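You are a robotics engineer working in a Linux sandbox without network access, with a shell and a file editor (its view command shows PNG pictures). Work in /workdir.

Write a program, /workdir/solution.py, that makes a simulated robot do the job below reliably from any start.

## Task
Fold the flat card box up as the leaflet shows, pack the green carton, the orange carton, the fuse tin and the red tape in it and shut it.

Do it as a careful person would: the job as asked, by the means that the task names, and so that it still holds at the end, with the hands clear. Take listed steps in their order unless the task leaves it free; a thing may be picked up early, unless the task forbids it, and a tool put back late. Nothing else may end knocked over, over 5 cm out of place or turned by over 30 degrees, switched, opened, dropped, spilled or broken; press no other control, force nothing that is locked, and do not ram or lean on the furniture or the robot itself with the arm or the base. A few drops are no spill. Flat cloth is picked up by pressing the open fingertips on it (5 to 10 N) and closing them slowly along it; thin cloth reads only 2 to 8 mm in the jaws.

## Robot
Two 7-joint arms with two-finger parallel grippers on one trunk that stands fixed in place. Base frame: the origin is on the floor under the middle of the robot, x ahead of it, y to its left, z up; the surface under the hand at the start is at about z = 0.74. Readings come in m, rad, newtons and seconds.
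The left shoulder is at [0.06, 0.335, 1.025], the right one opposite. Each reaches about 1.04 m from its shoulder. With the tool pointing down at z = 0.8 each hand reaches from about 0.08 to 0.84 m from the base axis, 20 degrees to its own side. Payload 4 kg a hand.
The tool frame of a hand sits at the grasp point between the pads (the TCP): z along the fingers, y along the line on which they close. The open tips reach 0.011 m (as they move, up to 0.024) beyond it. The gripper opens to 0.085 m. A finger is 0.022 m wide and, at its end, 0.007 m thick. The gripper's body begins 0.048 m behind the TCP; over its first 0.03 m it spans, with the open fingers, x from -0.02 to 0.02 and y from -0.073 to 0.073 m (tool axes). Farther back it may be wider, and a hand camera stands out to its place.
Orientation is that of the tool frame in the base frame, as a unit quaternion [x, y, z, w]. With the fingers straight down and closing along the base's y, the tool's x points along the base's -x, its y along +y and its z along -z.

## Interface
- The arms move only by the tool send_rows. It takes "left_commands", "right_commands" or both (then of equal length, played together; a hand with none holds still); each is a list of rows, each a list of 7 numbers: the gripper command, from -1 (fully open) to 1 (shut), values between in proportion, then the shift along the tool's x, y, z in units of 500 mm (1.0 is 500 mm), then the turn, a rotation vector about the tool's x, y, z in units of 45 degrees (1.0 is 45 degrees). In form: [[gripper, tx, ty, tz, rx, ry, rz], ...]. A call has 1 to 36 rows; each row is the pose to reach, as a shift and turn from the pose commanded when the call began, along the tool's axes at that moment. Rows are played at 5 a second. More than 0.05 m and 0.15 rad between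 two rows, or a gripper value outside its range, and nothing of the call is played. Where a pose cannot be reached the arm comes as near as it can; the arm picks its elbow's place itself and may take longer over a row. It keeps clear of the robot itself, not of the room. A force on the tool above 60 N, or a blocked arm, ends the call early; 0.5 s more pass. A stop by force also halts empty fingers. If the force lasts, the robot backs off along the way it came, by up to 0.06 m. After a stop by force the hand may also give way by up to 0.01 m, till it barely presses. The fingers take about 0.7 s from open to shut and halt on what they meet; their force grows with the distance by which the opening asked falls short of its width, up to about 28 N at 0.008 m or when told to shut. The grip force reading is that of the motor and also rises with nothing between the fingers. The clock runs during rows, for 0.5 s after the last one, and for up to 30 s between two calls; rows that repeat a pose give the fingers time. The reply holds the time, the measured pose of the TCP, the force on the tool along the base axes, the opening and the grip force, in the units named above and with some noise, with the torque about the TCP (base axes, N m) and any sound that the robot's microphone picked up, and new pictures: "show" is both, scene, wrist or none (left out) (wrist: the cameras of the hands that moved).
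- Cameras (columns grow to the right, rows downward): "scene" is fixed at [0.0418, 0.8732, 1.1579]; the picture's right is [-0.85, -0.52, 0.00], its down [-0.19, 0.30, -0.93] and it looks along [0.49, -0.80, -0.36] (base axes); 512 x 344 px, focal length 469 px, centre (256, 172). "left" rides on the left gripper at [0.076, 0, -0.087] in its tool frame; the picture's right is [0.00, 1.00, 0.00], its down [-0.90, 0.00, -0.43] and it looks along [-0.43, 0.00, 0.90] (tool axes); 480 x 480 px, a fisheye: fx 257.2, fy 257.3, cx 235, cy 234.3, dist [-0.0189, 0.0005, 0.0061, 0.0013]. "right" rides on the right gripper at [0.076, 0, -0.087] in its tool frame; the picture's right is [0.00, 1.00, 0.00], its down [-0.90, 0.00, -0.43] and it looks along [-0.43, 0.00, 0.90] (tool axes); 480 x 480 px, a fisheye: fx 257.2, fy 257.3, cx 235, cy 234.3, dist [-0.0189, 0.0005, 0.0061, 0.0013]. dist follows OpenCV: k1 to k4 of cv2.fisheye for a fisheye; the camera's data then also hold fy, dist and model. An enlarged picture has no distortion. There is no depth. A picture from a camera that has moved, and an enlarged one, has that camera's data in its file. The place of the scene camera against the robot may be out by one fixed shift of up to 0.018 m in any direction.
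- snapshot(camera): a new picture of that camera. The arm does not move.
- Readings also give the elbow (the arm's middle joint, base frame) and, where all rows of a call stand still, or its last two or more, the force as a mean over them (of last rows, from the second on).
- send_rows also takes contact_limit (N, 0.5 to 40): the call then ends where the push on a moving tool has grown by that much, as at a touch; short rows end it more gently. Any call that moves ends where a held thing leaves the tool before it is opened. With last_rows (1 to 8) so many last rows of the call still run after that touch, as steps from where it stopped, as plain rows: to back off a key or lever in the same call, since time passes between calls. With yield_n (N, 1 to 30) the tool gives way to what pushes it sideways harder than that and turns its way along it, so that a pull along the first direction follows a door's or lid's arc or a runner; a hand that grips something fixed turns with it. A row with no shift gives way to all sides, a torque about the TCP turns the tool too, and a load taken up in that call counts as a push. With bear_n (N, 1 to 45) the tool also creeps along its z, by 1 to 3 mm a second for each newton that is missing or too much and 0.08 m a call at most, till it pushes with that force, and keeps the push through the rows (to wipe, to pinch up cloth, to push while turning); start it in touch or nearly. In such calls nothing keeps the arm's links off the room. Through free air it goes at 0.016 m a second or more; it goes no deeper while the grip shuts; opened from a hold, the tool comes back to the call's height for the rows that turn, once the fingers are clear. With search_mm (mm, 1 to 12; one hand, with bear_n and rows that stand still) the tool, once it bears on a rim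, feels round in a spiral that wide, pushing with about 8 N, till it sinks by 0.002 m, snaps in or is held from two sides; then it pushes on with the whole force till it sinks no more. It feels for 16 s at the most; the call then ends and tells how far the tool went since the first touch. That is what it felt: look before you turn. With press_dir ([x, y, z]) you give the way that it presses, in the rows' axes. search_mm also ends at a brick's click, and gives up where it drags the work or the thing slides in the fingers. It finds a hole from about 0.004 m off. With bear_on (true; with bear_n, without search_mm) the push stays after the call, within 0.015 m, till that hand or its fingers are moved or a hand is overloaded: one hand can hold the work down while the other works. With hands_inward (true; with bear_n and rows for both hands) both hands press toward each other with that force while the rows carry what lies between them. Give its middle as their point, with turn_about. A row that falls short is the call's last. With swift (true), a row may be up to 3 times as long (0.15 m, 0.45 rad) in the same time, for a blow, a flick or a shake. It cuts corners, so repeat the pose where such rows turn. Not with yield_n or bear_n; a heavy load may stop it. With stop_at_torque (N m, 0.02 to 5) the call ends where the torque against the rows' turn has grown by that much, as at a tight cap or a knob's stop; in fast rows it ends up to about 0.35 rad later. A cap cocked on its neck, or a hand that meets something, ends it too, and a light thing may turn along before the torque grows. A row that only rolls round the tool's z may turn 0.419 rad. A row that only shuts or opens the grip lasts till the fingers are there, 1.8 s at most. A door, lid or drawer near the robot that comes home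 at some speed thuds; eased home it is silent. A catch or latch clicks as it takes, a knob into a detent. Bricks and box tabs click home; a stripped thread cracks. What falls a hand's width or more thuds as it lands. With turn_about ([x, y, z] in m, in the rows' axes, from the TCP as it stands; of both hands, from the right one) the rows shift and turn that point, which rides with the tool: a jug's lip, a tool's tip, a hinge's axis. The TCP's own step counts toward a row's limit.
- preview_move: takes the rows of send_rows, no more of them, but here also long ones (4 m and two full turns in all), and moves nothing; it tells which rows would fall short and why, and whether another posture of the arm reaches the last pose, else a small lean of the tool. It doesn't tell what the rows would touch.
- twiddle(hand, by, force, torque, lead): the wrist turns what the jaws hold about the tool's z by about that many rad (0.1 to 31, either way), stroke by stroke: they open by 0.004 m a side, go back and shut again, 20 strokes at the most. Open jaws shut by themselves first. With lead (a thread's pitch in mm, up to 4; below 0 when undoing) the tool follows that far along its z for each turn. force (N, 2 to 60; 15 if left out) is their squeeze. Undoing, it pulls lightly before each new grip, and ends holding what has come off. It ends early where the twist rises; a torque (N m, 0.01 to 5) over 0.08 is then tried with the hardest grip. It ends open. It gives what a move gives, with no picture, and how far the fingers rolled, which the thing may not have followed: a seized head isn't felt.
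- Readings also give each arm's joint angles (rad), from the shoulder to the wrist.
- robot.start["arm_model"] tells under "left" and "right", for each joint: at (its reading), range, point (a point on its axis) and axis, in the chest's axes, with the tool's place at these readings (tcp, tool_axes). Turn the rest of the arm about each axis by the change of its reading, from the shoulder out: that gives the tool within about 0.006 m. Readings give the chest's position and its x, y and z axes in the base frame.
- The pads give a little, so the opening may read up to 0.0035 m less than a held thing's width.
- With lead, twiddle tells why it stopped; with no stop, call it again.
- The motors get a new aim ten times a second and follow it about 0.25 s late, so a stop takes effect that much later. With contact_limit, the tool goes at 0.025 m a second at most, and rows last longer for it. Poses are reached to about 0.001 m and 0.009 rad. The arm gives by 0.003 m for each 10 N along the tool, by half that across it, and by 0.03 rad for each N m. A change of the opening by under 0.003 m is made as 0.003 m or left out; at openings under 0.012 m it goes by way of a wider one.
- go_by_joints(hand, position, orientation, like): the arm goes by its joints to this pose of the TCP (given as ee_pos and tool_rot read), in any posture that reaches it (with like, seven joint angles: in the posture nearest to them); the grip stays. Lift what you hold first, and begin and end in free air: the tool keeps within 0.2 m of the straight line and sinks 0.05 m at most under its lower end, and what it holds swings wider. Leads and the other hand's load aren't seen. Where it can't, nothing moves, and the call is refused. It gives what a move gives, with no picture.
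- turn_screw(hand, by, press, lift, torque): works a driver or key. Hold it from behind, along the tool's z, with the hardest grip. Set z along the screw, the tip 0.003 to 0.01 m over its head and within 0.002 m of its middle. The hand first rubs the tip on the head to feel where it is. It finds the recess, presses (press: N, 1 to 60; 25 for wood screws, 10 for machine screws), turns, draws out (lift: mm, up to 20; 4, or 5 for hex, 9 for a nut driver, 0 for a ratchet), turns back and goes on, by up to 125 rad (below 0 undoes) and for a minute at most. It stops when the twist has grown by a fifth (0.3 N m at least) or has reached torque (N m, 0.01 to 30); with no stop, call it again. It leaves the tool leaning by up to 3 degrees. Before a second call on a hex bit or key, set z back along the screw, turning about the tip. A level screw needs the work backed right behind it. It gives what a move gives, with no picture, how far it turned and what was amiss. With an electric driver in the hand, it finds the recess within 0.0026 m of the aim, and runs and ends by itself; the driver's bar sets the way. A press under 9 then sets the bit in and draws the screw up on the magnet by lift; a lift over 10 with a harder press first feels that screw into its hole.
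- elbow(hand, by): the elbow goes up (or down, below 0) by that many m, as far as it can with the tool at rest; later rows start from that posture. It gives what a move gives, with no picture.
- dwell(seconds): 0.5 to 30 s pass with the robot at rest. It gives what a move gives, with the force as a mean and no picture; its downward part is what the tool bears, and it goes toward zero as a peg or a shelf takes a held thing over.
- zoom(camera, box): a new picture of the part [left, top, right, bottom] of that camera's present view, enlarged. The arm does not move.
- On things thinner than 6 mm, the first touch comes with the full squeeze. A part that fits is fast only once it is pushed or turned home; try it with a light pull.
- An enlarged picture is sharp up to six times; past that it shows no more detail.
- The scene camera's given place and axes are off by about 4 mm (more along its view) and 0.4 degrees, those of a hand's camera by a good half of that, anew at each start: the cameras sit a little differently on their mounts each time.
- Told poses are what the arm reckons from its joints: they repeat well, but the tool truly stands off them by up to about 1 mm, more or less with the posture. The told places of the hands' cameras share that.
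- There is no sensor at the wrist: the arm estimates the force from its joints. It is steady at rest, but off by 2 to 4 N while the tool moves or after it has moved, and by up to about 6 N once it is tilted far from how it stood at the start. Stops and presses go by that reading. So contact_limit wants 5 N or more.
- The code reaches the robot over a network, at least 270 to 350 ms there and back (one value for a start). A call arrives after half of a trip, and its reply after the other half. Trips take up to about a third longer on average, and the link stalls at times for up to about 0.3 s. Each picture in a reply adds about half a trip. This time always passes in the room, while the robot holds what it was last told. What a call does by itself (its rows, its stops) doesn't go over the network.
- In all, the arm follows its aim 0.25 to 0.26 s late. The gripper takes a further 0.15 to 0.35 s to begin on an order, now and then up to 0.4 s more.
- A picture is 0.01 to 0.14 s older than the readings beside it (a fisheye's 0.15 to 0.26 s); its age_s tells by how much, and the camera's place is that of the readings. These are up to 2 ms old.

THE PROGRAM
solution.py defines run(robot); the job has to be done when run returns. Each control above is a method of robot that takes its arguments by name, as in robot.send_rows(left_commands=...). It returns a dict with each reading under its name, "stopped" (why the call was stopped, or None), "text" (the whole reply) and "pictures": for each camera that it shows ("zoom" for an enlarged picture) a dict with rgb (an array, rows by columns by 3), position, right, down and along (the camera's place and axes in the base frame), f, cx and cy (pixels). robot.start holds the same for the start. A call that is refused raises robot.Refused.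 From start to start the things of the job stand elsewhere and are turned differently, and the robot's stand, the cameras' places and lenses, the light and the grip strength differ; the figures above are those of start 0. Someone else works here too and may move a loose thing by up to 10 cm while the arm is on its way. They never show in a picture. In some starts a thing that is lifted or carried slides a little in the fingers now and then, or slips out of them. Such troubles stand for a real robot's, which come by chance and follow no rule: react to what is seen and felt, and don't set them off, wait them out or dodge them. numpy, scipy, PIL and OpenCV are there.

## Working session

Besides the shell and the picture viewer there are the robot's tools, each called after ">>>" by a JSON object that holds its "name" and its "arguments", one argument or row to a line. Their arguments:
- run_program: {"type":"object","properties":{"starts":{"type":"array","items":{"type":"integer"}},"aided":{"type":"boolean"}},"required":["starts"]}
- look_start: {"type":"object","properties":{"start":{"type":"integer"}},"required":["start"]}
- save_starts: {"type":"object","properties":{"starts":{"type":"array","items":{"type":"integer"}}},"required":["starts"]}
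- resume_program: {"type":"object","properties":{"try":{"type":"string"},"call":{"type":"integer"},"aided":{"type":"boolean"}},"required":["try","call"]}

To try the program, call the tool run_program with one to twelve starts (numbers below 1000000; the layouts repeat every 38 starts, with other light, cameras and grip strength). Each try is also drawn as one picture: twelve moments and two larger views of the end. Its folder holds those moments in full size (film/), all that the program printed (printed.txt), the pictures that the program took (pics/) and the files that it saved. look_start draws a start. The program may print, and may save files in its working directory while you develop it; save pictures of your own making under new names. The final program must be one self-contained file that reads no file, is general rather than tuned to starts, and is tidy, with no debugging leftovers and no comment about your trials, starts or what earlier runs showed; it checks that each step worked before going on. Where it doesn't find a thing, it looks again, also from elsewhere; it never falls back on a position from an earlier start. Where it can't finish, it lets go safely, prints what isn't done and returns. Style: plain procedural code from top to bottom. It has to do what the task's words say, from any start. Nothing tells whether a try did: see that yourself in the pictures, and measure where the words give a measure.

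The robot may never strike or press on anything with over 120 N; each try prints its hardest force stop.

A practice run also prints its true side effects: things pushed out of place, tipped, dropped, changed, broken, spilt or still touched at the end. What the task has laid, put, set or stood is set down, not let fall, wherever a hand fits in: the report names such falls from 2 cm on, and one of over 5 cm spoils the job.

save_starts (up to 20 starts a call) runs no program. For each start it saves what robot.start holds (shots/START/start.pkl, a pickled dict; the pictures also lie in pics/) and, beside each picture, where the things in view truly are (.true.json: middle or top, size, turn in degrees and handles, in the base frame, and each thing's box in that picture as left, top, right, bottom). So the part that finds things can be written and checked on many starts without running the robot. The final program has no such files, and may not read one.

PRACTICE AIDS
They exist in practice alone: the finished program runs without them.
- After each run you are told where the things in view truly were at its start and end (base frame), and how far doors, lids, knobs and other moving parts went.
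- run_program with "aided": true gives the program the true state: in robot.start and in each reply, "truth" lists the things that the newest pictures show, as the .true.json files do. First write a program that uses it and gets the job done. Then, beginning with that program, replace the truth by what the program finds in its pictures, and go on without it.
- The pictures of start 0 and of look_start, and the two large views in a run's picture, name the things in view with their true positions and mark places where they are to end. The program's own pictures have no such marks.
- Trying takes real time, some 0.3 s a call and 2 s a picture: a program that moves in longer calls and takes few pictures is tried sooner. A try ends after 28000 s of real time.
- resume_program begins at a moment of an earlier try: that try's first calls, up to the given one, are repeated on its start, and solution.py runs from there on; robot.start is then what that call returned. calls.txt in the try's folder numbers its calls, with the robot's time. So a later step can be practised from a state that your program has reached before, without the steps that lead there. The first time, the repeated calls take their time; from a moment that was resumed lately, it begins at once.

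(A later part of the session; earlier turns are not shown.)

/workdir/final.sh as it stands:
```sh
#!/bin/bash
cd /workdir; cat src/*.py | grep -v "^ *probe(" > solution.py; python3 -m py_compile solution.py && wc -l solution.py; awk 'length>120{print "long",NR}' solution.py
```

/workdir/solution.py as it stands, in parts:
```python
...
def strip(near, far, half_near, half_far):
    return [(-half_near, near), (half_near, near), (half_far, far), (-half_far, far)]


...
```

```bash
cd /workdir; cat src/b_vision.py
```

```text
# ---------------------------------------------------------------- pictures

def project(view, points):
    """Pixels at which a hand camera shows points of the base frame."""
    p = (points - view.position) @ view.axes
    radius = np.hypot(p[..., 0], p[..., 1]) + 1e-9
    angle = np.minimum(np.arctan2(radius, p[..., 2]), 1.5)
    bent = angle * np.polyval([*view.dist[::-1], 1], angle ** 2)
    return view.centre + view.focus * p[..., :2] * (bent / radius)[..., None]


def sample(image, pixels):
    return map_coordinates(image, [pixels[..., 1], pixels[..., 0]], order=1)


def mount(view, error):
    """Places a view's camera, given the error of its mount (shift in mm, turn in degrees)."""
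    view.position = view.told_position + view.told_axes @ error[:3] / 1000
    view.axes = view.told_axes @ Rotation.from_rotvec(np.radians(error[3:])).as_matrix()


def make_view(hand, picture):
    """A hand camera's picture, with its brightness and paleness and where they can be used."""
    rgb = cv2.GaussianBlur(picture['rgb'].astype(np.float32), (0, 0), 0.7) + 8
    view = SimpleNamespace(
        hand=hand, rgb=rgb, dist=np.array(picture['dist']), told_position=np.array(picture['position']),
        told_axes=np.column_stack([picture['right'], picture['down'], picture['along']]),
        centre=np.array([picture['cx'], picture['cy']]), focus=np.array([picture['f'], picture['fy']]),
        layers=[np.log(rgb[..., 1]), 1.6 * np.log(rgb[..., 2] / rgb[..., 0])])
    mount(view, S.mount_error[hand])
    dark = (rgb.max(axis=2) < 0.3 * np.percentile(rgb[..., 0], 75)).astype(np.uint8)
    dark = cv2.dilate(cv2.morphologyEx(dark, cv2.MORPH_OPEN, np.ones((7, 7))), np.ones((9, 9)))
    dark[:4] = dark[-4:] = dark[:, :4] = dark[:, -4:] = 1
    view.clear = 1 - dark.astype(np.float32)
    return view


def cut_edges():
    """Cuts the panels' outlines into short pieces: panel, both ends, outward normal, whether on a crease."""
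    pieces = []
    for name, (parent, _, _, outline) in PANELS.items():
        corners = np.array([(x, y, 0) for x, y in outline])
        for k, (a, b) in enumerate(zip(corners, np.roll(corners, -1, axis=0))):
            outward = unit(np.cross(b - a, UP))
            outward *= np.sign(outward @ (a - corners.mean(axis=0)))
            ends = np.linspace(a, b, round(np.linalg.norm(b - a) / 0.014) + 1)
            for start, end in zip(ends, ends[1:]):
                beyond = tuple(((start + end) / 2 + outward * 0.0003)[:2] * 1000)
                joined = any(cv2.pointPolygonTest(np.float32(other[3]) * 1000, beyond, False) > 0
                             for other in PANELS.values())
                on_crease = k == 0 and parent is not None
                if on_crease or not joined:
                    pieces.append((name, (start, end), outward, on_crease))
    panel, ends, outward, on_crease = map(np.array, zip(*pieces))
    return SimpleNamespace(panel=panel, ends=ends, outward=outward, on_crease=on_crease,
                           index=np.array([list(PANELS).index(name) for name in panel]),
                           parent=np.array([list(PANELS).index(PANELS[name][0] or name) for name in panel]))


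EDGES = cut_edges()


def edge_lines(box, eye, frames=None):
    """The ends of the edge pieces in the base frame, on the line that an eye sees of each."""
    rotations, shifts = map(np.array, zip(*(frames or panel_frames(box)).values()))
    rotation, parent_normal = rotations[EDGES.index], rotations[EDGES.parent, :, 2]
    ends = np.einsum('nij,nkj->nki', rotation, EDGES.ends) + shifts[EDGES.index, None]
    normal, outward = rotation[:, :, 2], np.einsum('nij,nj->ni', rotation, EDGES.outward)
    sees_face, sees_parent, sees_cut = (np.sum((eye - ends[:, 0]) * way, axis=1, keepdims=True) > 0
                                        for way in (normal, parent_normal, outward))
    at_crease = (normal + parent_normal) * np.where(sees_face & sees_parent, 1, -0.7)
    at_cut = normal * np.where(sees_cut, 0, 2 * sees_face - 1)
    return ends + np.where(EDGES.on_crease[:, None], at_crease, at_cut)[:, None] * CARD / 2


def sharp_edges(box):
    """Which edge pieces stand out: the cut ones and those on a folded crease."""
    return ~EDGES.on_crease | np.array([abs(box.get(name, 0)) > 30 for name in PANELS])[EDGES.index]


def visible_edges(box, view):
    """The edge pieces in a picture: their ends in pixels and which of them nothing hides."""
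    frames = panel_frames(box)
    ends = edge_lines(box, view.position, frames)
    pixels = project(view, ends)
    seen = sharp_edges(box) & (sample(view.clear, pixels).min(axis=1) > 0.9)
    seen &= np.linalg.norm(pixels[:, 1] - pixels[:, 0], axis=1) > 3
    for name, (rotation, shift) in frames.items():
        eye, points = (view.position - shift) @ rotation, (ends.mean(axis=1) - shift) @ rotation
        behind = seen & (points[:, 2] * np.sign(eye[2]) < -CARD * 0.7)
        if behind.any():
            hit = (eye + (points[behind] - eye) * (eye[2] / (eye[2] - points[behind, 2]))[:, None])[:, :2]
            corners = np.array(PANELS[name][3])
            along, to_hit = np.roll(corners, -1, axis=0) - corners, hit[:, None] - corners
            hand_side = np.sign(along[:, 0] * to_hit[..., 1] - along[:, 1] * to_hit[..., 0])
            seen[behind] = abs(hand_side.sum(axis=1)) < len(corners)
    return pixels, seen


def contrast(view, ends, offsets):
    """How sharply a picture changes across edge pieces, at offsets (pixels) along their normals."""
    along = ends[:, 1] - ends[:, 0]
    normal = along[:, ::-1] * (1, -1) / np.linalg.norm(along, axis=1)[:, None]
    spots = ends[:, :1] + along[:, None] * np.linspace(0.1, 0.9, 5)[:, None]
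    spots = spots[:, :, None] + normal[:, None, None] * np.asarray(offsets)[:, None]
    step = normal[:, None, None]
    change = sum((sample(layer, spots + step) - sample(layer, spots - step)) ** 2 for layer in view.layers)
    return np.sqrt(change).mean(axis=1), normal


def support(box, view):
    """The share of the box's edges that a picture bears out."""
    pixels, seen = visible_edges(box, view)
    found = contrast(view, pixels[seen], [-1, 0, 1])[0].max(axis=1)
    return np.clip((found - 0.08) / 0.17, 0, 1).sum() / max(len(found), 25)


def refine(box, views, angles=(), skipped=(), calibrate=False, reaches=(8, 5, 3, 2)):
    """Fits the box's place, these fold angles and, if asked, the cameras' mounts to the pictures' edges."""
    keys = ['x', 'y', 'yaw', *angles]
    scale = np.array([0.001, 0.001, 0.2] + [1.] * len(angles))
    hands = HANDS if calibrate else ()
    prior = np.array([0.02] * 3 + [0.25] * len(angles) + [0.4, 0.4, 0.4, 4, 4, 4] * len(hands))

    def apply(values):
        for k, hand in enumerate(hands):
            S.mount_error[hand] = values[len(keys) + 6 * k:][:6]
            for view in views:
                if view.hand == hand:
                    mount(view, S.mount_error[hand])
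        return {**box, **{key: box[key] + change for key, change in zip(keys, values[:len(keys)] * scale)}}

    def across(values):
        trial = apply(values)
        frames = panel_frames(trial)
        return np.concatenate([
            np.sum(project(view, edge_lines(trial, view.position, frames)[seen]).mean(axis=1) * normal, axis=1)
            for view, seen, normal in used])

    values = np.concatenate([np.zeros(len(keys)), *(S.mount_error[hand] for hand in hands)])
    for reach in reaches:
        used, shift, weight = [], [], []
        offsets = np.arange(-reach - 1, reach + 1.1, 0.25)
        for view in views:
            pixels, seen = visible_edges(apply(values), view)
            seen &= ~np.isin(EDGES.panel, skipped)
            found, normal = contrast(view, pixels[seen], offsets)
            found = gaussian_filter1d(found, 4, axis=1)
            best = np.argmax(found * np.exp(-0.3 * (offsets / reach) ** 2), axis=1)
            used.append((view, seen, normal))
            shift.append(offsets[best])
            weight.append(np.clip((found.max(axis=1) - 0.07) / 0.15, 0, 1) * (abs(offsets[best]) <= reach))
        shift, weight, base = np.concatenate(shift), np.concatenate(weight), across(values)
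        slope = np.column_stack([(across(values + 0.1 * e) - base) / 0.1 for e in np.eye(len(values))])
        change = np.zeros(len(values))
        for spread in np.geomspace(reach, 0.8, 6):
            trust = weight / (1 + ((shift - slope @ change) / spread) ** 2) ** 2
            change = np.linalg.solve(slope.T * trust @ slope + np.diag(prior ** 2),
                                     slope.T * trust @ shift - prior ** 2 * values)
        values = values + change
    return apply(values)


def plan_view(image, view, xs, ys, z):
    """A picture redrawn from straight above on the plane at height z; rows go along x, columns along y."""
    points = np.stack(np.meshgrid(xs, ys, [z], indexing='ij'), axis=-1)[:, :, 0]
    return cv2.remap(image, project(view, points).astype(np.float32), None, cv2.INTER_LINEAR)


def search(box, views, span):
    """The box's best place within `span` of where it was taken to be, turned any way."""
    cell, margin, slack = 0.004, 88, int(span / 0.004)
    grid = np.arange(-margin - slack, margin + slack + 1) * cell
    middle = np.array([box['x'], box['y'], TABLE])
    ends = (edge_lines(box, middle + UP) - middle) @ turn(UP, box['yaw'])
    spots, along = ends.mean(axis=1), ends[:, 1] - ends[:, 0]
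    storey = np.round((spots[:, 2] - CARD) / 0.011)
    useful = sharp_edges(box) & (storey < 11) & (abs(along[:, 2]) < 0.01)
    maps = {}
    for height in np.unique(storey[useful]):
        total, count = 0, 0.3
        for view in views:
            plans = [plan_view(cv2.GaussianBlur(image, (0, 0), 1.2), view, middle[0] + grid, middle[1] + grid,
                               TABLE + CARD + height * 0.011) for image in (*view.layers, view.clear)]
            clear = cv2.erode(plans.pop(), np.ones((3, 3))) > 0.99
            slopes = [np.gradient(plan) for plan in plans]
            change = [np.hypot(*(dy * cos(a) - dx * sin(a) for dx, dy in slopes)) for a in range(0, 180, 15)]
            total, count = total + np.clip(np.array(change) / 0.15, 0, 1) * clear, count + clear
        maps[height] = [cv2.GaussianBlur(m, (0, 0), 1) - cv2.GaussianBlur(m, (0, 0), 5) for m in total / count]
    best, size = (-np.inf,), 2 * slack + 1
    for yaw in range(-180, 180, 2):
        cells = np.round(spots @ turn(UP, yaw).T / cell).astype(int) + margin
        slant = np.round((np.degrees(np.arctan2(along[:, 1], along[:, 0])) + yaw) / 15).astype(int) % 12
        score = sum(maps[z][k][i:i + size, j:j + size]
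                    for z, k, (i, j, _) in zip(storey[useful], slant[useful], cells[useful]))
        best = max(best, (score.max(), yaw, *np.unravel_index(score.argmax(), score.shape)))
    return {**box, 'x': box['x'] + (best[2] - slack) * cell, 'y': box['y'] + (best[3] - slack) * cell,
            'yaw': best[1]}


def merit(box, view):
    """How well a picture bears out a state of the box; edges that would lie on one another count once."""
    pixels, seen = visible_edges(box, view)
    pixels = pixels[seen]
    marks = np.clip((contrast(view, pixels, [-1, 0, 1])[0].max(axis=1) - 0.06) / 0.14, 0, 1)
    start, along = pixels[:, 0], pixels[:, 1] - pixels[:, 0]
    apart = pixels.mean(axis=1)[:, None] - start
    share = np.clip(np.sum(apart * along, axis=2) / np.sum(along ** 2, axis=1), 0, 1)
    crowd = np.sum(np.linalg.norm(apart - share[..., None] * along, axis=2) < 2.5, axis=1)
    return np.sum((marks - 0.4) / np.maximum(crowd, 1) * np.minimum(np.linalg.norm(along, axis=1) / 12, 1))


def states(box, name):
    """The fold angles that a panel, and those that move with it, may have after it has been worked on."""
    if name.endswith('side'):
        ears = [name.replace('side', end + ' ear') for end in ENDS]
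        return [{name: a, **dict.fromkeys(ears, e)} for a in range(0, 103, 3) for e in (0, -20, -40) if a > 83 or not e]
    if name == 'front wall':
        lying = [(top // 11, top, top // 15) for top in range(0, 64, 9)]
        half_up = [(wall, top, inner) for wall in (20, 35, 44, 52, 60) for top in (35, 50, 64)
                   for inner in (4, 35, 55, 77)]
        return [{name: wall, 'wall top': top, 'inner wall': inner}
                for wall, top, inner in (*lying, *half_up, (90, 94, 86))]
    if name == 'back wall':
        return ([{name: a, 'lid': 0} for a in range(0, 50, 2)]
                + [{name: a, 'lid': b, 'lid flap': 90 if a + b > 165 else 52}
                   for a in (46, 54, 62, 70, 78, 87) for b in range(5, 96, 3 if a < 87 else 2)])
    return [{name: a} for a in range(int(box[name]) - 20 if 'ear' in name else 0, 112, 2)]


def fit_box(box, view, panels):
    """The box as a picture shows it, near where it was taken to be; these panels may be folded any way."""
    choices = [states(box, name) for name in panels]
    loose = [name for choice in choices for name in choice[-1]]
    kept = {name: box[name] for name in FLAT if name not in loose}
    springy = [name for name in FLAT if box[name] != LOCKED.get(name) and name != 'back wall']
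    box = refine(box, [view], [name for name in springy if abs(kept.get(name, 0)) > 10], skipped=loose)
    for _ in range(2):
        box = {**box, **kept}
        slid = [{'x': box['x'] - by * sin(box['yaw']), 'y': box['y'] + by * cos(box['yaw'])}
                for by in np.linspace(-0.009, 0.009, 13)]
        for choice in (*choices, slid):
            box = max(({**box, **state} for state in choice), key=lambda trial: merit(trial, view))
        box = refine(box, [view], [name for name in springy if abs(box[name]) > 10], reaches=(3, 2))
    return {**box, **kept}, support(box, view)


def rim(name, size, yaws):
    """Points round the foot of one of the goods, from its middle, and the outward normal at each, for each yaw."""
    if 'carton' in name:
        outward = np.repeat(1j ** np.arange(4), 6)
        points = outward * (1 + 1j * np.tile(np.linspace(-0.85, 0.85, 6), 4))
    else:
        points = outward = np.exp(2j * np.pi * np.arange(24) / 24)
    points = (points.real * size[0] + 1j * points.imag * size[1]) / 2
    turned = np.exp(1j * np.radians(yaws))[:, None]
    return [np.stack([v.real, v.imag, 0 * v.real], axis=-1) for v in (points * turned, outward * turned)]


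def tint(view, name):
    """For each pixel: 1 in the colour of this one of the goods, 0 where pale as in a glare or on metal, else -1."""
    hue, vivid, light = cv2.split(cv2.cvtColor(np.maximum(view.rgb - 8, 0), cv2.COLOR_RGB2HSV))
    wood = (vivid > 0.35) & (view.clear > 0)
    low, high = GOODS[name]['hue']
    own = ((hue - np.median(hue[wood]) - low) % 360 < high - low) & (vivid > GOODS[name]['vivid'])
    light /= np.median(light[wood])
    pale = (vivid < GOODS[name]['pale'] * np.median(vivid[wood])) & (light > 0.45) & (view.clear > 0)
    return np.float32(np.where(own & (light > 0.25), 1, np.where(pale, 0, -1)))


def likeness(view, image, name, size, places, gap):
    """How like one of the goods a picture (log colours and tint) is at each place (x, y, z of the foot, yaw)."""
    def look(points):
        return cv2.remap(image, project(view, points).astype(np.float32), None, cv2.INTER_LINEAR,
                         borderMode=cv2.BORDER_REPLICATE)

    def edge(line):
        across, along = (np.linalg.norm((look(line - way * gap) - look(line + way * gap))[..., :3], axis=-1)
                         for way in (outward, np.cross(outward, UP)))
        return (across / (across + 0.3) + (across - along) / (across + along + 0.03)) / 2

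    foot, outward = rim(name, size, places[:, 3])
    foot, top = foot + places[:, None, :3], UP * size[2]
    outline = foot + top * (np.sum((view.position - foot) * outward, axis=-1, keepdims=True) < 0)
    colour = look(foot + top - outward * 0.005)[..., 3] - np.maximum(look(outline + outward * 2 * gap)[..., 3], 0)
    edges = (edge(foot + top) + edge(outline)) / 2
    return edges.mean(axis=1) - 0.5 * edges.std(axis=1) + 0.25 * colour.mean(axis=1)


def match_good(view, name, size):
    """Where a picture shows one of the goods best. The best places are scattered anew, ever more finely."""
    height, colour, random = size[2], tint(view, name), np.random.default_rng(0)
    image = np.dstack([np.log(view.rgb), colour])
    xs, ys = np.arange(0.24, 0.72, 0.005), np.arange(-0.3, 0.3, 0.005) + min(view.position[1], 0.02)
    likely = cv2.blur(plan_view(colour + 1, view, xs, ys, TABLE + 0.007 + height), (6, 6))
    i, j = np.nonzero(likely >= min(0.6, likely.max()))
    places = np.column_stack([xs[i], ys[j], np.full(len(i), TABLE + 0.007), random.uniform(0, 180, len(i))])
    for spread in np.geomspace(0.007, 0.0008, 12):
        scores = likeness(view, image, name, size, places, max(spread, 0.0015))
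        kept = places[np.argsort(-scores)[:int(spread * 8000)]]
        places = np.repeat(kept, 600 // len(kept), axis=0)
        change = random.normal(size=places.shape) * spread * (0.5, 0.5, 1, 700 + 4e5 * spread)
        change[:, 2] = np.clip(places[:, 2] + change[:, 2], TABLE, TABLE + 0.012) - places[:, 2]
        sight = (places[:, :2] - view.position[:2]) / (places[:, 2:3] + height - view.position[2])
        change[:, :2] += sight * change[:, 2:3]
        places = np.vstack([kept, places + change])
    return SimpleNamespace(score=scores.max(), foot=kept[0, :3], yaw=kept[0, 3], size=size)


def spot_good(view, name):
    """The best match for one of the goods; a carton that matches poorly may have fallen on its side."""
    length, width, height = GOODS[name]['size']
    matches = [match_good(view, name, (length, width, height))]
    if 'carton' in name and matches[0].score < 0.75:
        matches.append(match_good(view, name, (length, height, width)))
    return max(matches, key=lambda good: good.score)


def spot_goods(view):
    """The goods that a picture shows. Where two seem to lie in one place, the better match has it."""
    seen = {}
    for name, good in sorted(((name, spot_good(view, name)) for name in GOODS), key=lambda item: -item[1].score):
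        if good.score > FAINT and all(np.linalg.norm(good.foot - taken.foot) > 0.03 for taken in seen.values()):
            seen[name] = good
    return seen
```

```bash
cd /workdir; python3 - <<'E'
import pickle
for n in (43,44,45,46,47):
    d=pickle.load(open(f'runs/084_start3230/look{n:03d}.pkl','rb'))
    t=d['T'].get('red tape'); print(n,d['tag'],t['centre'],t['yaw'],'red tape' in d['seen'], d['pic']['position'])
E
ls runs/084_start3230 | head -80 | tr '\n' ' '; sed -n 318,332p runs/084_start3230/calls.txt
```

```text
43 pack [0.469, -0.149, 0.76] 146.0 True [0.5109 0.0029 0.9875]
44 pack [0.469, -0.149, 0.76] 146.0 True [ 0.5459 -0.1479  0.9287]
45 pack [0.446, -0.242, 0.76] 148.0 True [0.5109 0.0037 0.9876]
46 pack [0.446, -0.242, 0.76] 148.0 True [ 0.4898 -0.1756  1.0377]
47 pack [0.446, -0.242, 0.76] 148.0 True [ 0.5224 -0.2421  0.927 ]
calls.txt film film.png log.txt look001.pkl look002.pkl look003.pkl look004.pkl look005.pkl look006.pkl look007.pkl look008.pkl look009.pkl look010.pkl look011.pkl look012.pkl look013.pkl look014.pkl look015.pkl look016.pkl look017.pkl look018.pkl look019.pkl look020.pkl look021.pkl look022.pkl look023.pkl look024.pkl look025.pkl look026.pkl look027.pkl look028.pkl look029.pkl look030.pkl look031.pkl look032.pkl look033.pkl look034.pkl look035.pkl look036.pkl look037.pkl look038.pkl look039.pkl look040.pkl look041.pkl look042.pkl look043.pkl look044.pkl look045.pkl look046.pkl look047.pkl look048.pkl look049.pkl look050.pkl look051.pkl look052.pkl look053.pkl pics printed.txt solution.py 318 760.0 s send_rows
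319 760.3 s snapshot
320 763.7 s send_rows
321 767.2 s send_rows
322 770.0 s send_rows
323 772.0 s send_rows
324 774.4 s send_rows
325 776.2 s send_rows
326 780.4 s send_rows
327 780.7 s snapshot
328 786.8 s send_rows
329 787.1 s snapshot
330 790.2 s send_rows
331 791.4 s send_rows
332 791.7 s snapshot
```

```bash
cd /workdir; ./final.sh; grep -n "probe\|log(\|pickle\|open(\|truth" solution.py; python3 -m pyflakes solution.py 2>&1 | head; python3 -m pycodestyle --max-line-length=120 solution.py 2>&1 | head; python3 - <<'E'
import re
s=open('solution.py').read()
print('3+ blank lines:',len(re.findall(r'\n\n\n\n',s)))
print([l.strip() for l in s.split('\n') if '#' in l and '-----' not in l])
E
cp solution.py solution_run085.py
```

```text
1359 solution.py
162:        layers=[np.log(rgb[..., 1]), 1.6 * np.log(rgb[..., 2] / rgb[..., 0])])
426:    image = np.dstack([np.log(view.rgb), colour])
python3.13: No module named pyflakes
python3.13: No module named pycodestyle
3+ blank lines: 0
['WRIST = 0.334           # from the shut fingertips to the middle of the wrist', 'REACH = (0.27, 0.7)     # from the shoulder to the middle of the wrist, at the least and at the most', 'STROKE = 0.085          # widest opening of the jaws', 'WORK_X = 0.52           # how far ahead of the robot the box is folded', 'OVER_LID = 0.26         # height at which a hand clears the lid while it stands upright', 'CARD = 0.0027           # thickness of the card', 'SQUEEZE = 0.0035        # by how much the opening asked falls short of the width of the goods', '# Panel: (panel it hangs on, way it points when flat, place of its crease along that way,', '# outline in the flat blank, beginning with the crease).', "# For each of the goods: its size, its place in the box, its hue less that of the table's wood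,", "# the saturation from which that hue counts, and how pale it may be against the wood (the tin's base is bare metal).", 'FAINT, CLEAR = 0.37, 0.6    # scores of a match that needs a second look and of one that does not', 'S = SimpleNamespace()   # the robot, its last reply, and what is known about the box', '# The fingers may have stuck high on the edge; a second sweep, begun clear of it, reaches the full angle.']
```

>>> {"name": "run_program", "arguments": {
  "starts": [4563,4641,4720,4799,4877,4956,5035,5114,5193,5272,5351,5429]
}}

```text
start 4563: the program ran to its end; ended at 892 s after 362 calls; force stops 0; side effects: none; picture: runs/085_start4563/film.png
truly, at the start (base frame, m): flat card box middle [0.519, 0.143, 0.741], turned -116.0 degrees; green carton middle [0.47, -0.167, 0.765], turned 54.0 degrees; flat card box inside top [0.52, 0.143, 0.743], turned -116.0 degrees; orange carton middle [0.537, -0.217, 0.763], turned 54.0 degrees; fuse tin middle [0.4, -0.262, 0.761], turned -36.0 degrees; red tape middle [0.468, -0.311, 0.76], turned -36.0 degrees; flat card box front wall middle [0.425, 0.189, 0.741], turned to -0.0 degrees (shut 90.0, open 0.0); flat card box left side middle [0.57, 0.251, 0.741], turned to 0.0 degrees (shut 90.0, open 0.0); flat card box back wall middle [0.612, 0.098, 0.741], turned to -0.0 degrees (shut 90.0, open 0.0); flat card box wall top middle [0.401, 0.2, 0.741], turned to -0.0 degrees (shut 90.0, open 0.0); small goods board middle [0.467, -0.242, 0.745], turned -36.0 degrees; flat card box right side middle [0.467, 0.036, 0.741], turned to 0.0 degrees (shut 90.0, open 0.0); flat card box left front ear middle [0.474, 0.297, 0.741], turned to -0.0 degrees (shut 90.0, open 0.0); flat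 card box inner wall middle [0.379, 0.211, 0.741], turned to 0.0 degrees (shut 90.0, open 0.0); flat card box left back ear middle [0.664, 0.205, 0.741], turned to 0.0 degrees (shut 90.0, open 0.0); flat card box right front ear middle [0.371, 0.083, 0.741], turned to -0.0 degrees (shut 90.0, open 0.0)
truly, at the end (base frame, m): flat card box middle [0.512, 0.024, 0.741], turned 2.0 degrees; flat card box inside top [0.511, 0.026, 0.743], turned 2.0 degrees; flat card box wall top middle [0.514, -0.055, 0.787], turned to 89.8 degrees (shut 90.0, open 0.0); flat card box front wall middle [0.514, -0.058, 0.764], turned to 89.3 degrees (shut 90.0, open 0.0); flat card box lid flap middle [0.513, -0.046, 0.767], turned to 86.4 degrees (shut 90.0, open 0.0); flat card box inner wall middle [0.513, -0.051, 0.764], turned to 89.3 degrees (shut 90.0, open 0.0); flat card box lid middle [0.511, 0.031, 0.786], turned to 93.2 degrees (shut 90.0, open 0.0); flat card box left lid wing middle [0.422, 0.026, 0.769], turned to 97.2 degrees (shut 90.0, open 0.0); flat card box right lid wing middle [0.601, 0.031, 0.769], turned to 98.0 degrees (shut 90.0, open 0.0); flat card box left side middle [0.415, 0.021, 0.764], turned to 89.2 degrees (shut 90.0, open 0.0); flat card box right side middle [0.608, 0.026, 0.764], turned to 89.2 degrees (shut 90.0, open 0.0); small goods board middle [0.467, -0.242, 0.745], turned -36.0 degrees; flat card box back wall middle [0.509, 0.107, 0.764], turned to 87.2 degrees (shut 90.0, open 0.0); flat card box left back ear middle [0.438, 0.1, 0.764], turned to 89.3 degrees (shut 90.0, open 0.0); flat card box right back ear middle [0.581, 0.104, 0.764], turned to 89.3 degrees (shut 90.0, open 0.0); blue t-shirt middle [0.702, 0.635, 0.786], its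 own corners (two of the hem, then the upper outer ends) [[0.66, 0.537, 0.742], [0.678, 0.568, 0.741], [0.742, 0.538, 0.77], [0.728, 0.539, 0.744]], the middle of its top edge [0.724, 0.693, 0.819], 12% lying open
truly, parts that move: flat card box front wall turns from 90 (shut) to 0 (open) degrees: -0 at the start, -0 to 90.6 on the way, 89.3 at the end; flat card box left side turns from 90 (shut) to 0 (open) degrees: 0 at the start, 0 to 160.6 on the way, 89.2 at the end; flat card box back wall turns from 90 (shut) to 0 (open) degrees: -0 at the start, -0.2 to 90.8 on the way, 87.2 at the end; flat card box wall top turns from 90 (shut) to 0 (open) degrees: -0 at the start, -0 to 113.6 on the way, 89.8 at the end; flat card box right side turns from 90 (shut) to 0 (open) degrees: 0 at the start, 0 to 160.4 on the way, 89.2 at the end; flat card box left front ear turns from 90 (shut) to 0 (open) degrees: -0 at the start, -77.7 to 165.9 on the way, 89.6 at the end; flat card box inner wall turns from 90 (shut) to 0 (open) degrees: 0 at the start, 0 to 111.9 on the way, 89.3 at the end; flat card box left back ear turns from 90 (shut) to 0 (open) degrees: 0 at the start, -77.7 to 172 on the way, 89.3 at the end
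The box is folded, packed and shut.

start 4641: the program ran to its end; ended at 854 s after 356 calls; force stops 0; side effects: none; picture: runs/085_start4641/film.png
truly, at the start (base frame, m): flat card box middle [0.622, 0.17, 0.741], turned -20.0 degrees; green carton middle [0.647, -0.241, 0.765], turned -36.0 degrees; flat card box inside top [0.623, 0.172, 0.743], turned -20.0 degrees; orange carton middle [0.598, -0.309, 0.763], turned -36.0 degrees; fuse tin middle [0.553, -0.173, 0.761], turned -126.0 degrees; red tape middle [0.503, -0.241, 0.76], turned -126.0 degrees; flat card box left side middle [0.51, 0.211, 0.741], turned to 0.0 degrees (shut 90.0, open 0.0); flat card box left front ear middle [0.474, 0.111, 0.741], turned to -0.0 degrees (shut 90.0, open 0.0); flat card box left back ear middle [0.546, 0.308, 0.741], turned to 0.0 degrees (shut 90.0, open 0.0); flat card box front wall middle [0.586, 0.072, 0.741], turned to -0.0 degrees (shut 90.0, open 0.0); flat card box wall top middle [0.577, 0.048, 0.741], turned to -0.0 degrees (shut 90.0, open 0.0); flat card box back wall middle [0.658, 0.268, 0.741], turned to -0.0 degrees (shut 90.0, open 0.0); flat card box inner wall middle [0.569, 0.024, 0.741], turned to 0.0 degrees (shut 90.0, open 0.0); small goods board middle [0.573, -0.239, 0.745], turned -126.0 degrees; flat card box right side middle [0.734, 0.129, 0.741], turned to 0.0 degrees (shut 90.0, open 0.0); flat card box left lid wing middle [0.59, 0.401, 0.741], turned to 0.0 degrees (shut 90.0, open 0.0)
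truly, at the end (base frame, m): flat card box middle [0.511, 0.027, 0.741], turned 1.0 degrees; flat card box inside top [0.511, 0.028, 0.743], turned 1.0 degrees; flat card box wall top middle [0.512, -0.052, 0.786], turned to 93.3 degrees (shut 90.0, open 0.0); flat card box lid flap middle [0.512, -0.043, 0.769], turned to 86.9 degrees (shut 90.0, open 0.0); flat card box front wall middle [0.512, -0.055, 0.764], turned to 89.4 degrees (shut 90.0, open 0.0); flat card box inner wall middle [0.512, -0.048, 0.764], turned to 85.8 degrees (shut 90.0, open 0.0); flat card box lid middle [0.511, 0.034, 0.787], turned to 92.6 degrees (shut 90.0, open 0.0); flat card box left lid wing middle [0.421, 0.029, 0.77], turned to 96.9 degrees (shut 90.0, open 0.0); flat card box right lid wing middle [0.6, 0.033, 0.77], turned to 97.8 degrees (shut 90.0, open 0.0); flat card box left side middle [0.414, 0.025, 0.764], turned to 89.6 degrees (shut 90.0, open 0.0); flat card box right side middle [0.607, 0.029, 0.764], turned to 89.6 degrees (shut 90.0, open 0.0); small goods board middle [0.573, -0.239, 0.745], turned -126.0 degrees; flat card box back wall middle [0.509, 0.109, 0.764], turned to 87.2 degrees (shut 90.0, open 0.0); flat card box left back ear middle [0.438, 0.104, 0.764], turned to 89.4 degrees (shut 90.0, open 0.0); flat card box right back ear middle [0.58, 0.107, 0.764], turned to 89.4 degrees (shut 90.0, open 0.0)
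truly, parts that move: flat card box left side turns from 90 (shut) to 0 (open) degrees: 0 at the start, 0 to 160.7 on the way, 89.6 at the end; flat card box left front ear turns from 90 (shut) to 0 (open) degrees: -0 at the start, -78.1 to 164.4 on the way, 89.6 at the end; flat card box left back ear turns from 90 (shut) to 0 (open) degrees: 0 at the start, -78 to 172 on the way, 89.4 at the end; flat card box front wall turns from 90 (shut) to 0 (open) degrees: -0 at the start, -0 to 90.6 on the way, 89.4 at the end; flat card box wall top turns from 90 (shut) to 0 (open) degrees: -0 at the start, -0 to 117.8 on the way, 93.3 at the end; flat card box back wall turns from 90 (shut) to 0 (open) degrees: -0 at the start, -0.2 to 90.7 on the way, 87.2 at the end; flat card box inner wall turns from 90 (shut) to 0 (open) degrees: 0 at the start, 0 to 106.7 on the way, 85.8 at the end; flat card box right side turns from 90 (shut) to 0 (open) degrees: 0 at the start, 0 to 160.5 on the way, 89.6 at the end
The box is folded, packed and shut.

start 4720: the program ran to its end; ended at 868 s after 357 calls; force stops 0; side effects: none; picture: runs/085_start4720/film.png
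truly, at the start (base frame, m): flat card box middle [0.524, 0.063, 0.741], turned -93.0 degrees; green carton middle [0.407, -0.323, 0.765], turned -88.0 degrees; flat card box inside top [0.525, 0.063, 0.743], turned -93.0 degrees; orange carton middle [0.323, -0.325, 0.763], turned -88.0 degrees; fuse tin middle [0.404, -0.206, 0.761], turned -178.0 degrees; red tape middle [0.32, -0.208, 0.76], turned -178.0 degrees; flat card box front wall middle [0.419, 0.068, 0.741], turned to -0.0 degrees (shut 90.0, open 0.0); flat card box wall top middle [0.393, 0.069, 0.741], turned to -0.0 degrees (shut 90.0, open 0.0); flat card box right front ear middle [0.411, -0.051, 0.741], turned to -0.0 degrees (shut 90.0, open 0.0); flat card box inner wall middle [0.368, 0.07, 0.741], turned to 0.0 degrees (shut 90.0, open 0.0); flat card box right side middle [0.518, -0.056, 0.741], turned to 0.0 degrees (shut 90.0, open 0.0); flat card box left front ear middle [0.422, 0.187, 0.741], turned to -0.0 degrees (shut 90.0, open 0.0); small goods board middle [0.363, -0.262, 0.745], turned -178.0 degrees; flat card box left side middle [0.529, 0.182, 0.741], turned to 0.0 degrees (shut 90.0, open 0.0); flat card box back wall middle [0.628, 0.058, 0.741], turned to -0.0 degrees (shut 90.0, open 0.0); flat card box right back ear middle [0.622, -0.06, 0.741], turned to 0.0 degrees (shut 90.0, open 0.0)
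truly, at the end (base frame, m): flat card box middle [0.511, 0.03, 0.741], turned 1.0 degrees; flat card box inside top [0.511, 0.031, 0.743], turned 1.0 degrees; flat card box wall top middle [0.512, -0.049, 0.786], turned to 93.2 degrees (shut 90.0, open 0.0); flat card box lid flap middle [0.512, -0.041, 0.77], turned to 87.3 degrees (shut 90.0, open 0.0); flat card box front wall middle [0.512, -0.052, 0.764], turned to 89.4 degrees (shut 90.0, open 0.0); flat card box inner wall middle [0.512, -0.045, 0.764], turned to 85.8 degrees (shut 90.0, open 0.0); flat card box lid middle [0.511, 0.037, 0.787], turned to 92.1 degrees (shut 90.0, open 0.0); flat card box right lid wing middle [0.601, 0.035, 0.77], turned to 97.7 degrees (shut 90.0, open 0.0); flat card box left lid wing middle [0.421, 0.032, 0.77], turned to 96.3 degrees (shut 90.0, open 0.0); flat card box right side middle [0.608, 0.031, 0.764], turned to 89.6 degrees (shut 90.0, open 0.0); flat card box left side middle [0.415, 0.028, 0.764], turned to 89.6 degrees (shut 90.0, open 0.0); flat card box back wall middle [0.51, 0.112, 0.764], turned to 87.1 degrees (shut 90.0, open 0.0); flat card box right back ear middle [0.581, 0.109, 0.764], turned to 89.3 degrees (shut 90.0, open 0.0); flat card box left back ear middle [0.439, 0.107, 0.764], turned to 89.4 degrees (shut 90.0, open 0.0); small goods board middle [0.363, -0.262, 0.745], turned -178.0 degrees; blue t-shirt middle [0.652, 0.585, 0.786], its own corners (two of the hem, then the upper outer ends) [[0.61, 0.487, 0.742], [0.628, 0.518, 0.741], [0.692, 0.488, 0.77], [0.678, 0.489, 0.744]], the middle of its top edge [0.674, 0.643, 0.819], 12% lying open
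truly, parts that move: flat card box front wall turns from 90 (shut) to 0 (open) degrees: -0 at the start, -0 to 90.6 on the way, 89.4 at the end; flat card box wall top turns from 90 (shut) to 0 (open) degrees: -0 at the start, -0 to 118.9 on the way, 93.2 at the end; flat card box right front ear turns from 90 (shut) to 0 (open) degrees: -0 at the start, -70.9 to 161 on the way, 89.6 at the end; flat card box inner wall turns from 90 (shut) to 0 (open) degrees: 0 at the start, 0 to 108.4 on the way, 85.8 at the end; flat card box right side turns from 90 (shut) to 0 (open) degrees: 0 at the start, 0 to 158.9 on the way, 89.6 at the end; flat card box left front ear turns from 90 (shut) to 0 (open) degrees: -0 at the start, -77.9 to 164.5 on the way, 89.6 at the end; flat card box left side turns from 90 (shut) to 0 (open) degrees: 0 at the start, 0 to 160.6 on the way, 89.6 at the end; flat card box back wall turns from 90 (shut) to 0 (open) degrees: -0 at the start, -0.1 to 90.8 on the way, 87.1 at the end
The box is folded, packed and shut.

start 4799: the program ran to its end; ended at 970 s after 396 calls; force stops 0; side effects: none; picture: runs/085_start4799/film.png
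truly, at the start (base frame, m): flat card box middle [0.407, 0.136, 0.741], turned 14.0 degrees; green carton middle [0.39, -0.147, 0.765], turned 44.0 degrees; flat card box inside top [0.406, 0.138, 0.743], turned 14.0 degrees; orange carton middle [0.448, -0.207, 0.763], turned 44.0 degrees; fuse tin middle [0.305, -0.228, 0.761], turned -46.0 degrees; red tape middle [0.363, -0.288, 0.76], turned -46.0 degrees; flat card box right side middle [0.522, 0.164, 0.741], turned to 0.0 degrees (shut 90.0, open 0.0); flat card box right front ear middle [0.548, 0.061, 0.741], turned to -0.0 degrees (shut 90.0, open 0.0); flat card box right back ear middle [0.498, 0.265, 0.741], turned to 0.0 degrees (shut 90.0, open 0.0); flat card box front wall middle [0.432, 0.035, 0.741], turned to -0.0 degrees (shut 90.0, open 0.0); flat card box back wall middle [0.382, 0.237, 0.741], turned to -0.0 degrees (shut 90.0, open 0.0); flat card box wall top middle [0.438, 0.01, 0.741], turned to -0.0 degrees (shut 90.0, open 0.0); flat card box inner wall middle [0.444, -0.015, 0.741], turned to 0.0 degrees (shut 90.0, open 0.0); small goods board middle [0.374, -0.22, 0.745], turned -46.0 degrees; flat card box right lid wing middle [0.464, 0.362, 0.741], turned to 0.0 degrees (shut 90.0, open 0.0); flat card box left side middle [0.291, 0.108, 0.741], turned to 0.0 degrees (shut 90.0, open 0.0)
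truly, at the end (base frame, m): flat card box middle [0.513, 0.047, 0.741], turned 1.0 degrees; green carton middle [0.473, 0.079, 0.757], turned 1.0 degrees; flat card box inside top [0.513, 0.048, 0.743], turned 1.0 degrees; flat card box wall top middle [0.514, -0.032, 0.786], turned to 92.2 degrees (shut 90.0, open 0.0); flat card box front wall middle [0.514, -0.035, 0.764], turned to 89.3 degrees (shut 90.0, open 0.0); flat card box lid flap middle [0.514, -0.024, 0.769], turned to 86.8 degrees (shut 90.0, open 0.0); flat card box inner wall middle [0.514, -0.028, 0.764], turned to 86.9 degrees (shut 90.0, open 0.0); flat card box lid middle [0.513, 0.054, 0.787], turned to 92.7 degrees (shut 90.0, open 0.0); flat card box right lid wing middle [0.603, 0.052, 0.77], turned to 98.2 degrees (shut 90.0, open 0.0); flat card box left lid wing middle [0.423, 0.05, 0.77], turned to 97.1 degrees (shut 90.0, open 0.0); flat card box right side middle [0.61, 0.048, 0.764], turned to 89.4 degrees (shut 90.0, open 0.0); flat card box left side middle [0.416, 0.045, 0.764], turned to 89.4 degrees (shut 90.0, open 0.0); flat card box back wall middle [0.512, 0.129, 0.764], turned to 87.2 degrees (shut 90.0, open 0.0); flat card box right back ear middle [0.583, 0.126, 0.764], turned to 89.3 degrees (shut 90.0, open 0.0); flat card box left back ear middle [0.441, 0.124, 0.764], turned to 89.3 degrees (shut 90.0, open 0.0); small goods board middle [0.374, -0.22, 0.745], turned -46.0 degrees
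truly, parts that move: flat card box right side turns from 90 (shut) to 0 (open) degrees: 0 at the start, 0 to 160.8 on the way, 89.4 at the end; flat card box right front ear turns from 90 (shut) to 0 (open) degrees: -0 at the start, -78.4 to 164.2 on the way, 89.6 at the end; flat card box right back ear turns from 90 (shut) to 0 (open) degrees: 0 at the start, -78.4 to 172 on the way, 89.3 at the end; flat card box front wall turns from 90 (shut) to 0 (open) degrees: -0 at the start, -0 to 90.6 on the way, 89.3 at the end; flat card box back wall turns from 90 (shut) to 0 (open) degrees: -0 at the start, -0.1 to 90.7 on the way, 87.2 at the end; flat card box wall top turns from 90 (shut) to 0 (open) degrees: -0 at the start, -0 to 117.3 on the way, 92.2 at the end; flat card box inner wall turns from 90 (shut) to 0 (open) degrees: 0 at the start, 0 to 110.4 on the way, 86.9 at the end; flat card box right lid wing turns from 90 (shut) to 0 (open) degrees: 0 at the start, 0 to 172 on the way, 98.2 at the end
The box is folded, packed and shut.

start 4877: the program ran to its end; ended at 889 s after 357 calls; force stops 0; side effects: none; picture: runs/085_start4877/film.png
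truly, at the start (base frame, m): flat card box middle [0.443, 0.097, 0.741], turned -125.0 degrees; green carton middle [0.432, -0.14, 0.765], turned -11.0 degrees; flat card box inside top [0.445, 0.097, 0.743], turned -125.0 degrees; orange carton middle [0.416, -0.223, 0.763], turned -11.0 degrees; fuse tin middle [0.317, -0.118, 0.761], turned -101.0 degrees; red tape middle [0.301, -0.201, 0.76], turned -101.0 degrees; flat card box left side middle [0.512, 0.195, 0.741], turned to 0.0 degrees (shut 90.0, open 0.0); flat card box left back ear middle [0.596, 0.136, 0.741], turned to 0.0 degrees (shut 90.0, open 0.0); flat card box left front ear middle [0.424, 0.256, 0.741], turned to -0.0 degrees (shut 90.0, open 0.0); flat card box back wall middle [0.529, 0.038, 0.741], turned to -0.0 degrees (shut 90.0, open 0.0); flat card box front wall middle [0.358, 0.157, 0.741], turned to -0.0 degrees (shut 90.0, open 0.0); flat card box wall top middle [0.337, 0.172, 0.741], turned to -0.0 degrees (shut 90.0, open 0.0); flat card box inner wall middle [0.316, 0.187, 0.741], turned to 0.0 degrees (shut 90.0, open 0.0); flat card box left lid wing middle [0.675, 0.069, 0.741], turned to 0.0 degrees (shut 90.0, open 0.0); flat card box lid middle [0.61, -0.019, 0.741], turned to 0.0 degrees (shut 90.0, open 0.0); flat card box right side middle [0.375, 0.0, 0.741], turned to 0.0 degrees (shut 90.0, open 0.0)
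truly, at the end (base frame, m): flat card box middle [0.515, 0.077, 0.741], turned 1.0 degrees; flat card box inside top [0.515, 0.079, 0.743], turned 1.0 degrees; fuse tin middle [0.475, 0.05, 0.753], turned -10.0 degrees; flat card box wall top middle [0.517, -0.001, 0.787], turned to 90.2 degrees (shut 90.0, open 0.0); flat card box lid flap middle [0.516, 0.007, 0.77], turned to 87.3 degrees (shut 90.0, open 0.0); flat card box front wall middle [0.517, -0.005, 0.764], turned to 89.3 degrees (shut 90.0, open 0.0); flat card box inner wall middle [0.517, 0.003, 0.764], turned to 88.9 degrees (shut 90.0, open 0.0); flat card box lid middle [0.515, 0.084, 0.787], turned to 92.1 degrees (shut 90.0, open 0.0); flat card box left lid wing middle [0.425, 0.08, 0.77], turned to 97.2 degrees (shut 90.0, open 0.0); flat card box right lid wing middle [0.604, 0.083, 0.77], turned to 98.2 degrees (shut 90.0, open 0.0); flat card box left side middle [0.418, 0.075, 0.764], turned to 89.2 degrees (shut 90.0, open 0.0); flat card box right side middle [0.612, 0.079, 0.764], turned to 89.2 degrees (shut 90.0, open 0.0); flat card box back wall middle [0.513, 0.16, 0.764], turned to 87.2 degrees (shut 90.0, open 0.0); flat card box left back ear middle [0.442, 0.154, 0.764], turned to 89.3 degrees (shut 90.0, open 0.0); flat card box right back ear middle [0.585, 0.157, 0.764], turned to 89.3 degrees (shut 90.0, open 0.0); small goods board middle [0.363, -0.17, 0.745], turned -101.0 degrees
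truly, parts that move: flat card box left side turns from 90 (shut) to 0 (open) degrees: 0 at the start, 0 to 160.9 on the way, 89.2 at the end; flat card box left back ear turns from 90 (shut) to 0 (open) degrees: 0 at the start, -78.7 to 172 on the way, 89.3 at the end; flat card box left front ear turns from 90 (shut) to 0 (open) degrees: -0 at the start, -78.8 to 165.4 on the way, 89.6 at the end; flat card box back wall turns from 90 (shut) to 0 (open) degrees: -0 at the start, -0.1 to 90.8 on the way, 87.2 at the end; flat card box front wall turns from 90 (shut) to 0 (open) degrees: -0 at the start, -0 to 90.6 on the way, 89.3 at the end; flat card box wall top turns from 90 (shut) to 0 (open) degrees: -0 at the start, -0 to 117.6 on the way, 90.2 at the end; flat card box inner wall turns from 90 (shut) to 0 (open) degrees: 0 at the start, 0 to 109.1 on the way, 88.9 at the end; flat card box left lid wing turns from 90 (shut) to 0 (open) degrees: 0 at the start, 0 to 172 on the way, 97.2 at the end
The box is folded, packed and shut.

start 4956: the program ran to its end; ended at 1046 s after 436 calls; force stops 0; side effects: none; picture: runs/085_start4956/film.png
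truly, at the start (base frame, m): flat card box middle [0.438, 0.124, 0.741], turned 20.0 degrees; green carton middle [0.455, -0.17, 0.765], turned 4.0 degrees; flat card box inside top [0.438, 0.125, 0.743], turned 20.0 degrees; orange carton middle [0.461, -0.253, 0.763], turned 4.0 degrees; fuse tin middle [0.338, -0.178, 0.761], turned -86.0 degrees; red tape middle [0.344, -0.262, 0.76], turned -86.0 degrees; flat card box right side middle [0.55, 0.165, 0.741], turned to 0.0 degrees (shut 90.0, open 0.0); flat card box right front ear middle [0.587, 0.064, 0.741], turned to -0.0 degrees (shut 90.0, open 0.0); flat card box front wall middle [0.474, 0.026, 0.741], turned to -0.0 degrees (shut 90.0, open 0.0); flat card box wall top middle [0.483, 0.001, 0.741], turned to -0.0 degrees (shut 90.0, open 0.0); flat card box right back ear middle [0.514, 0.262, 0.741], turned to 0.0 degrees (shut 90.0, open 0.0); flat card box inner wall middle [0.492, -0.022, 0.741], turned to 0.0 degrees (shut 90.0, open 0.0); flat card box back wall middle [0.402, 0.221, 0.741], turned to -0.0 degrees (shut 90.0, open 0.0); flat card box left side middle [0.326, 0.082, 0.741], turned to 0.0 degrees (shut 90.0, open 0.0); flat card box left front ear middle [0.363, -0.018, 0.741], turned to -0.0 degrees (shut 90.0, open 0.0); box leaflet middle [0.816, 0.039, 0.873], turned -85.0 degrees
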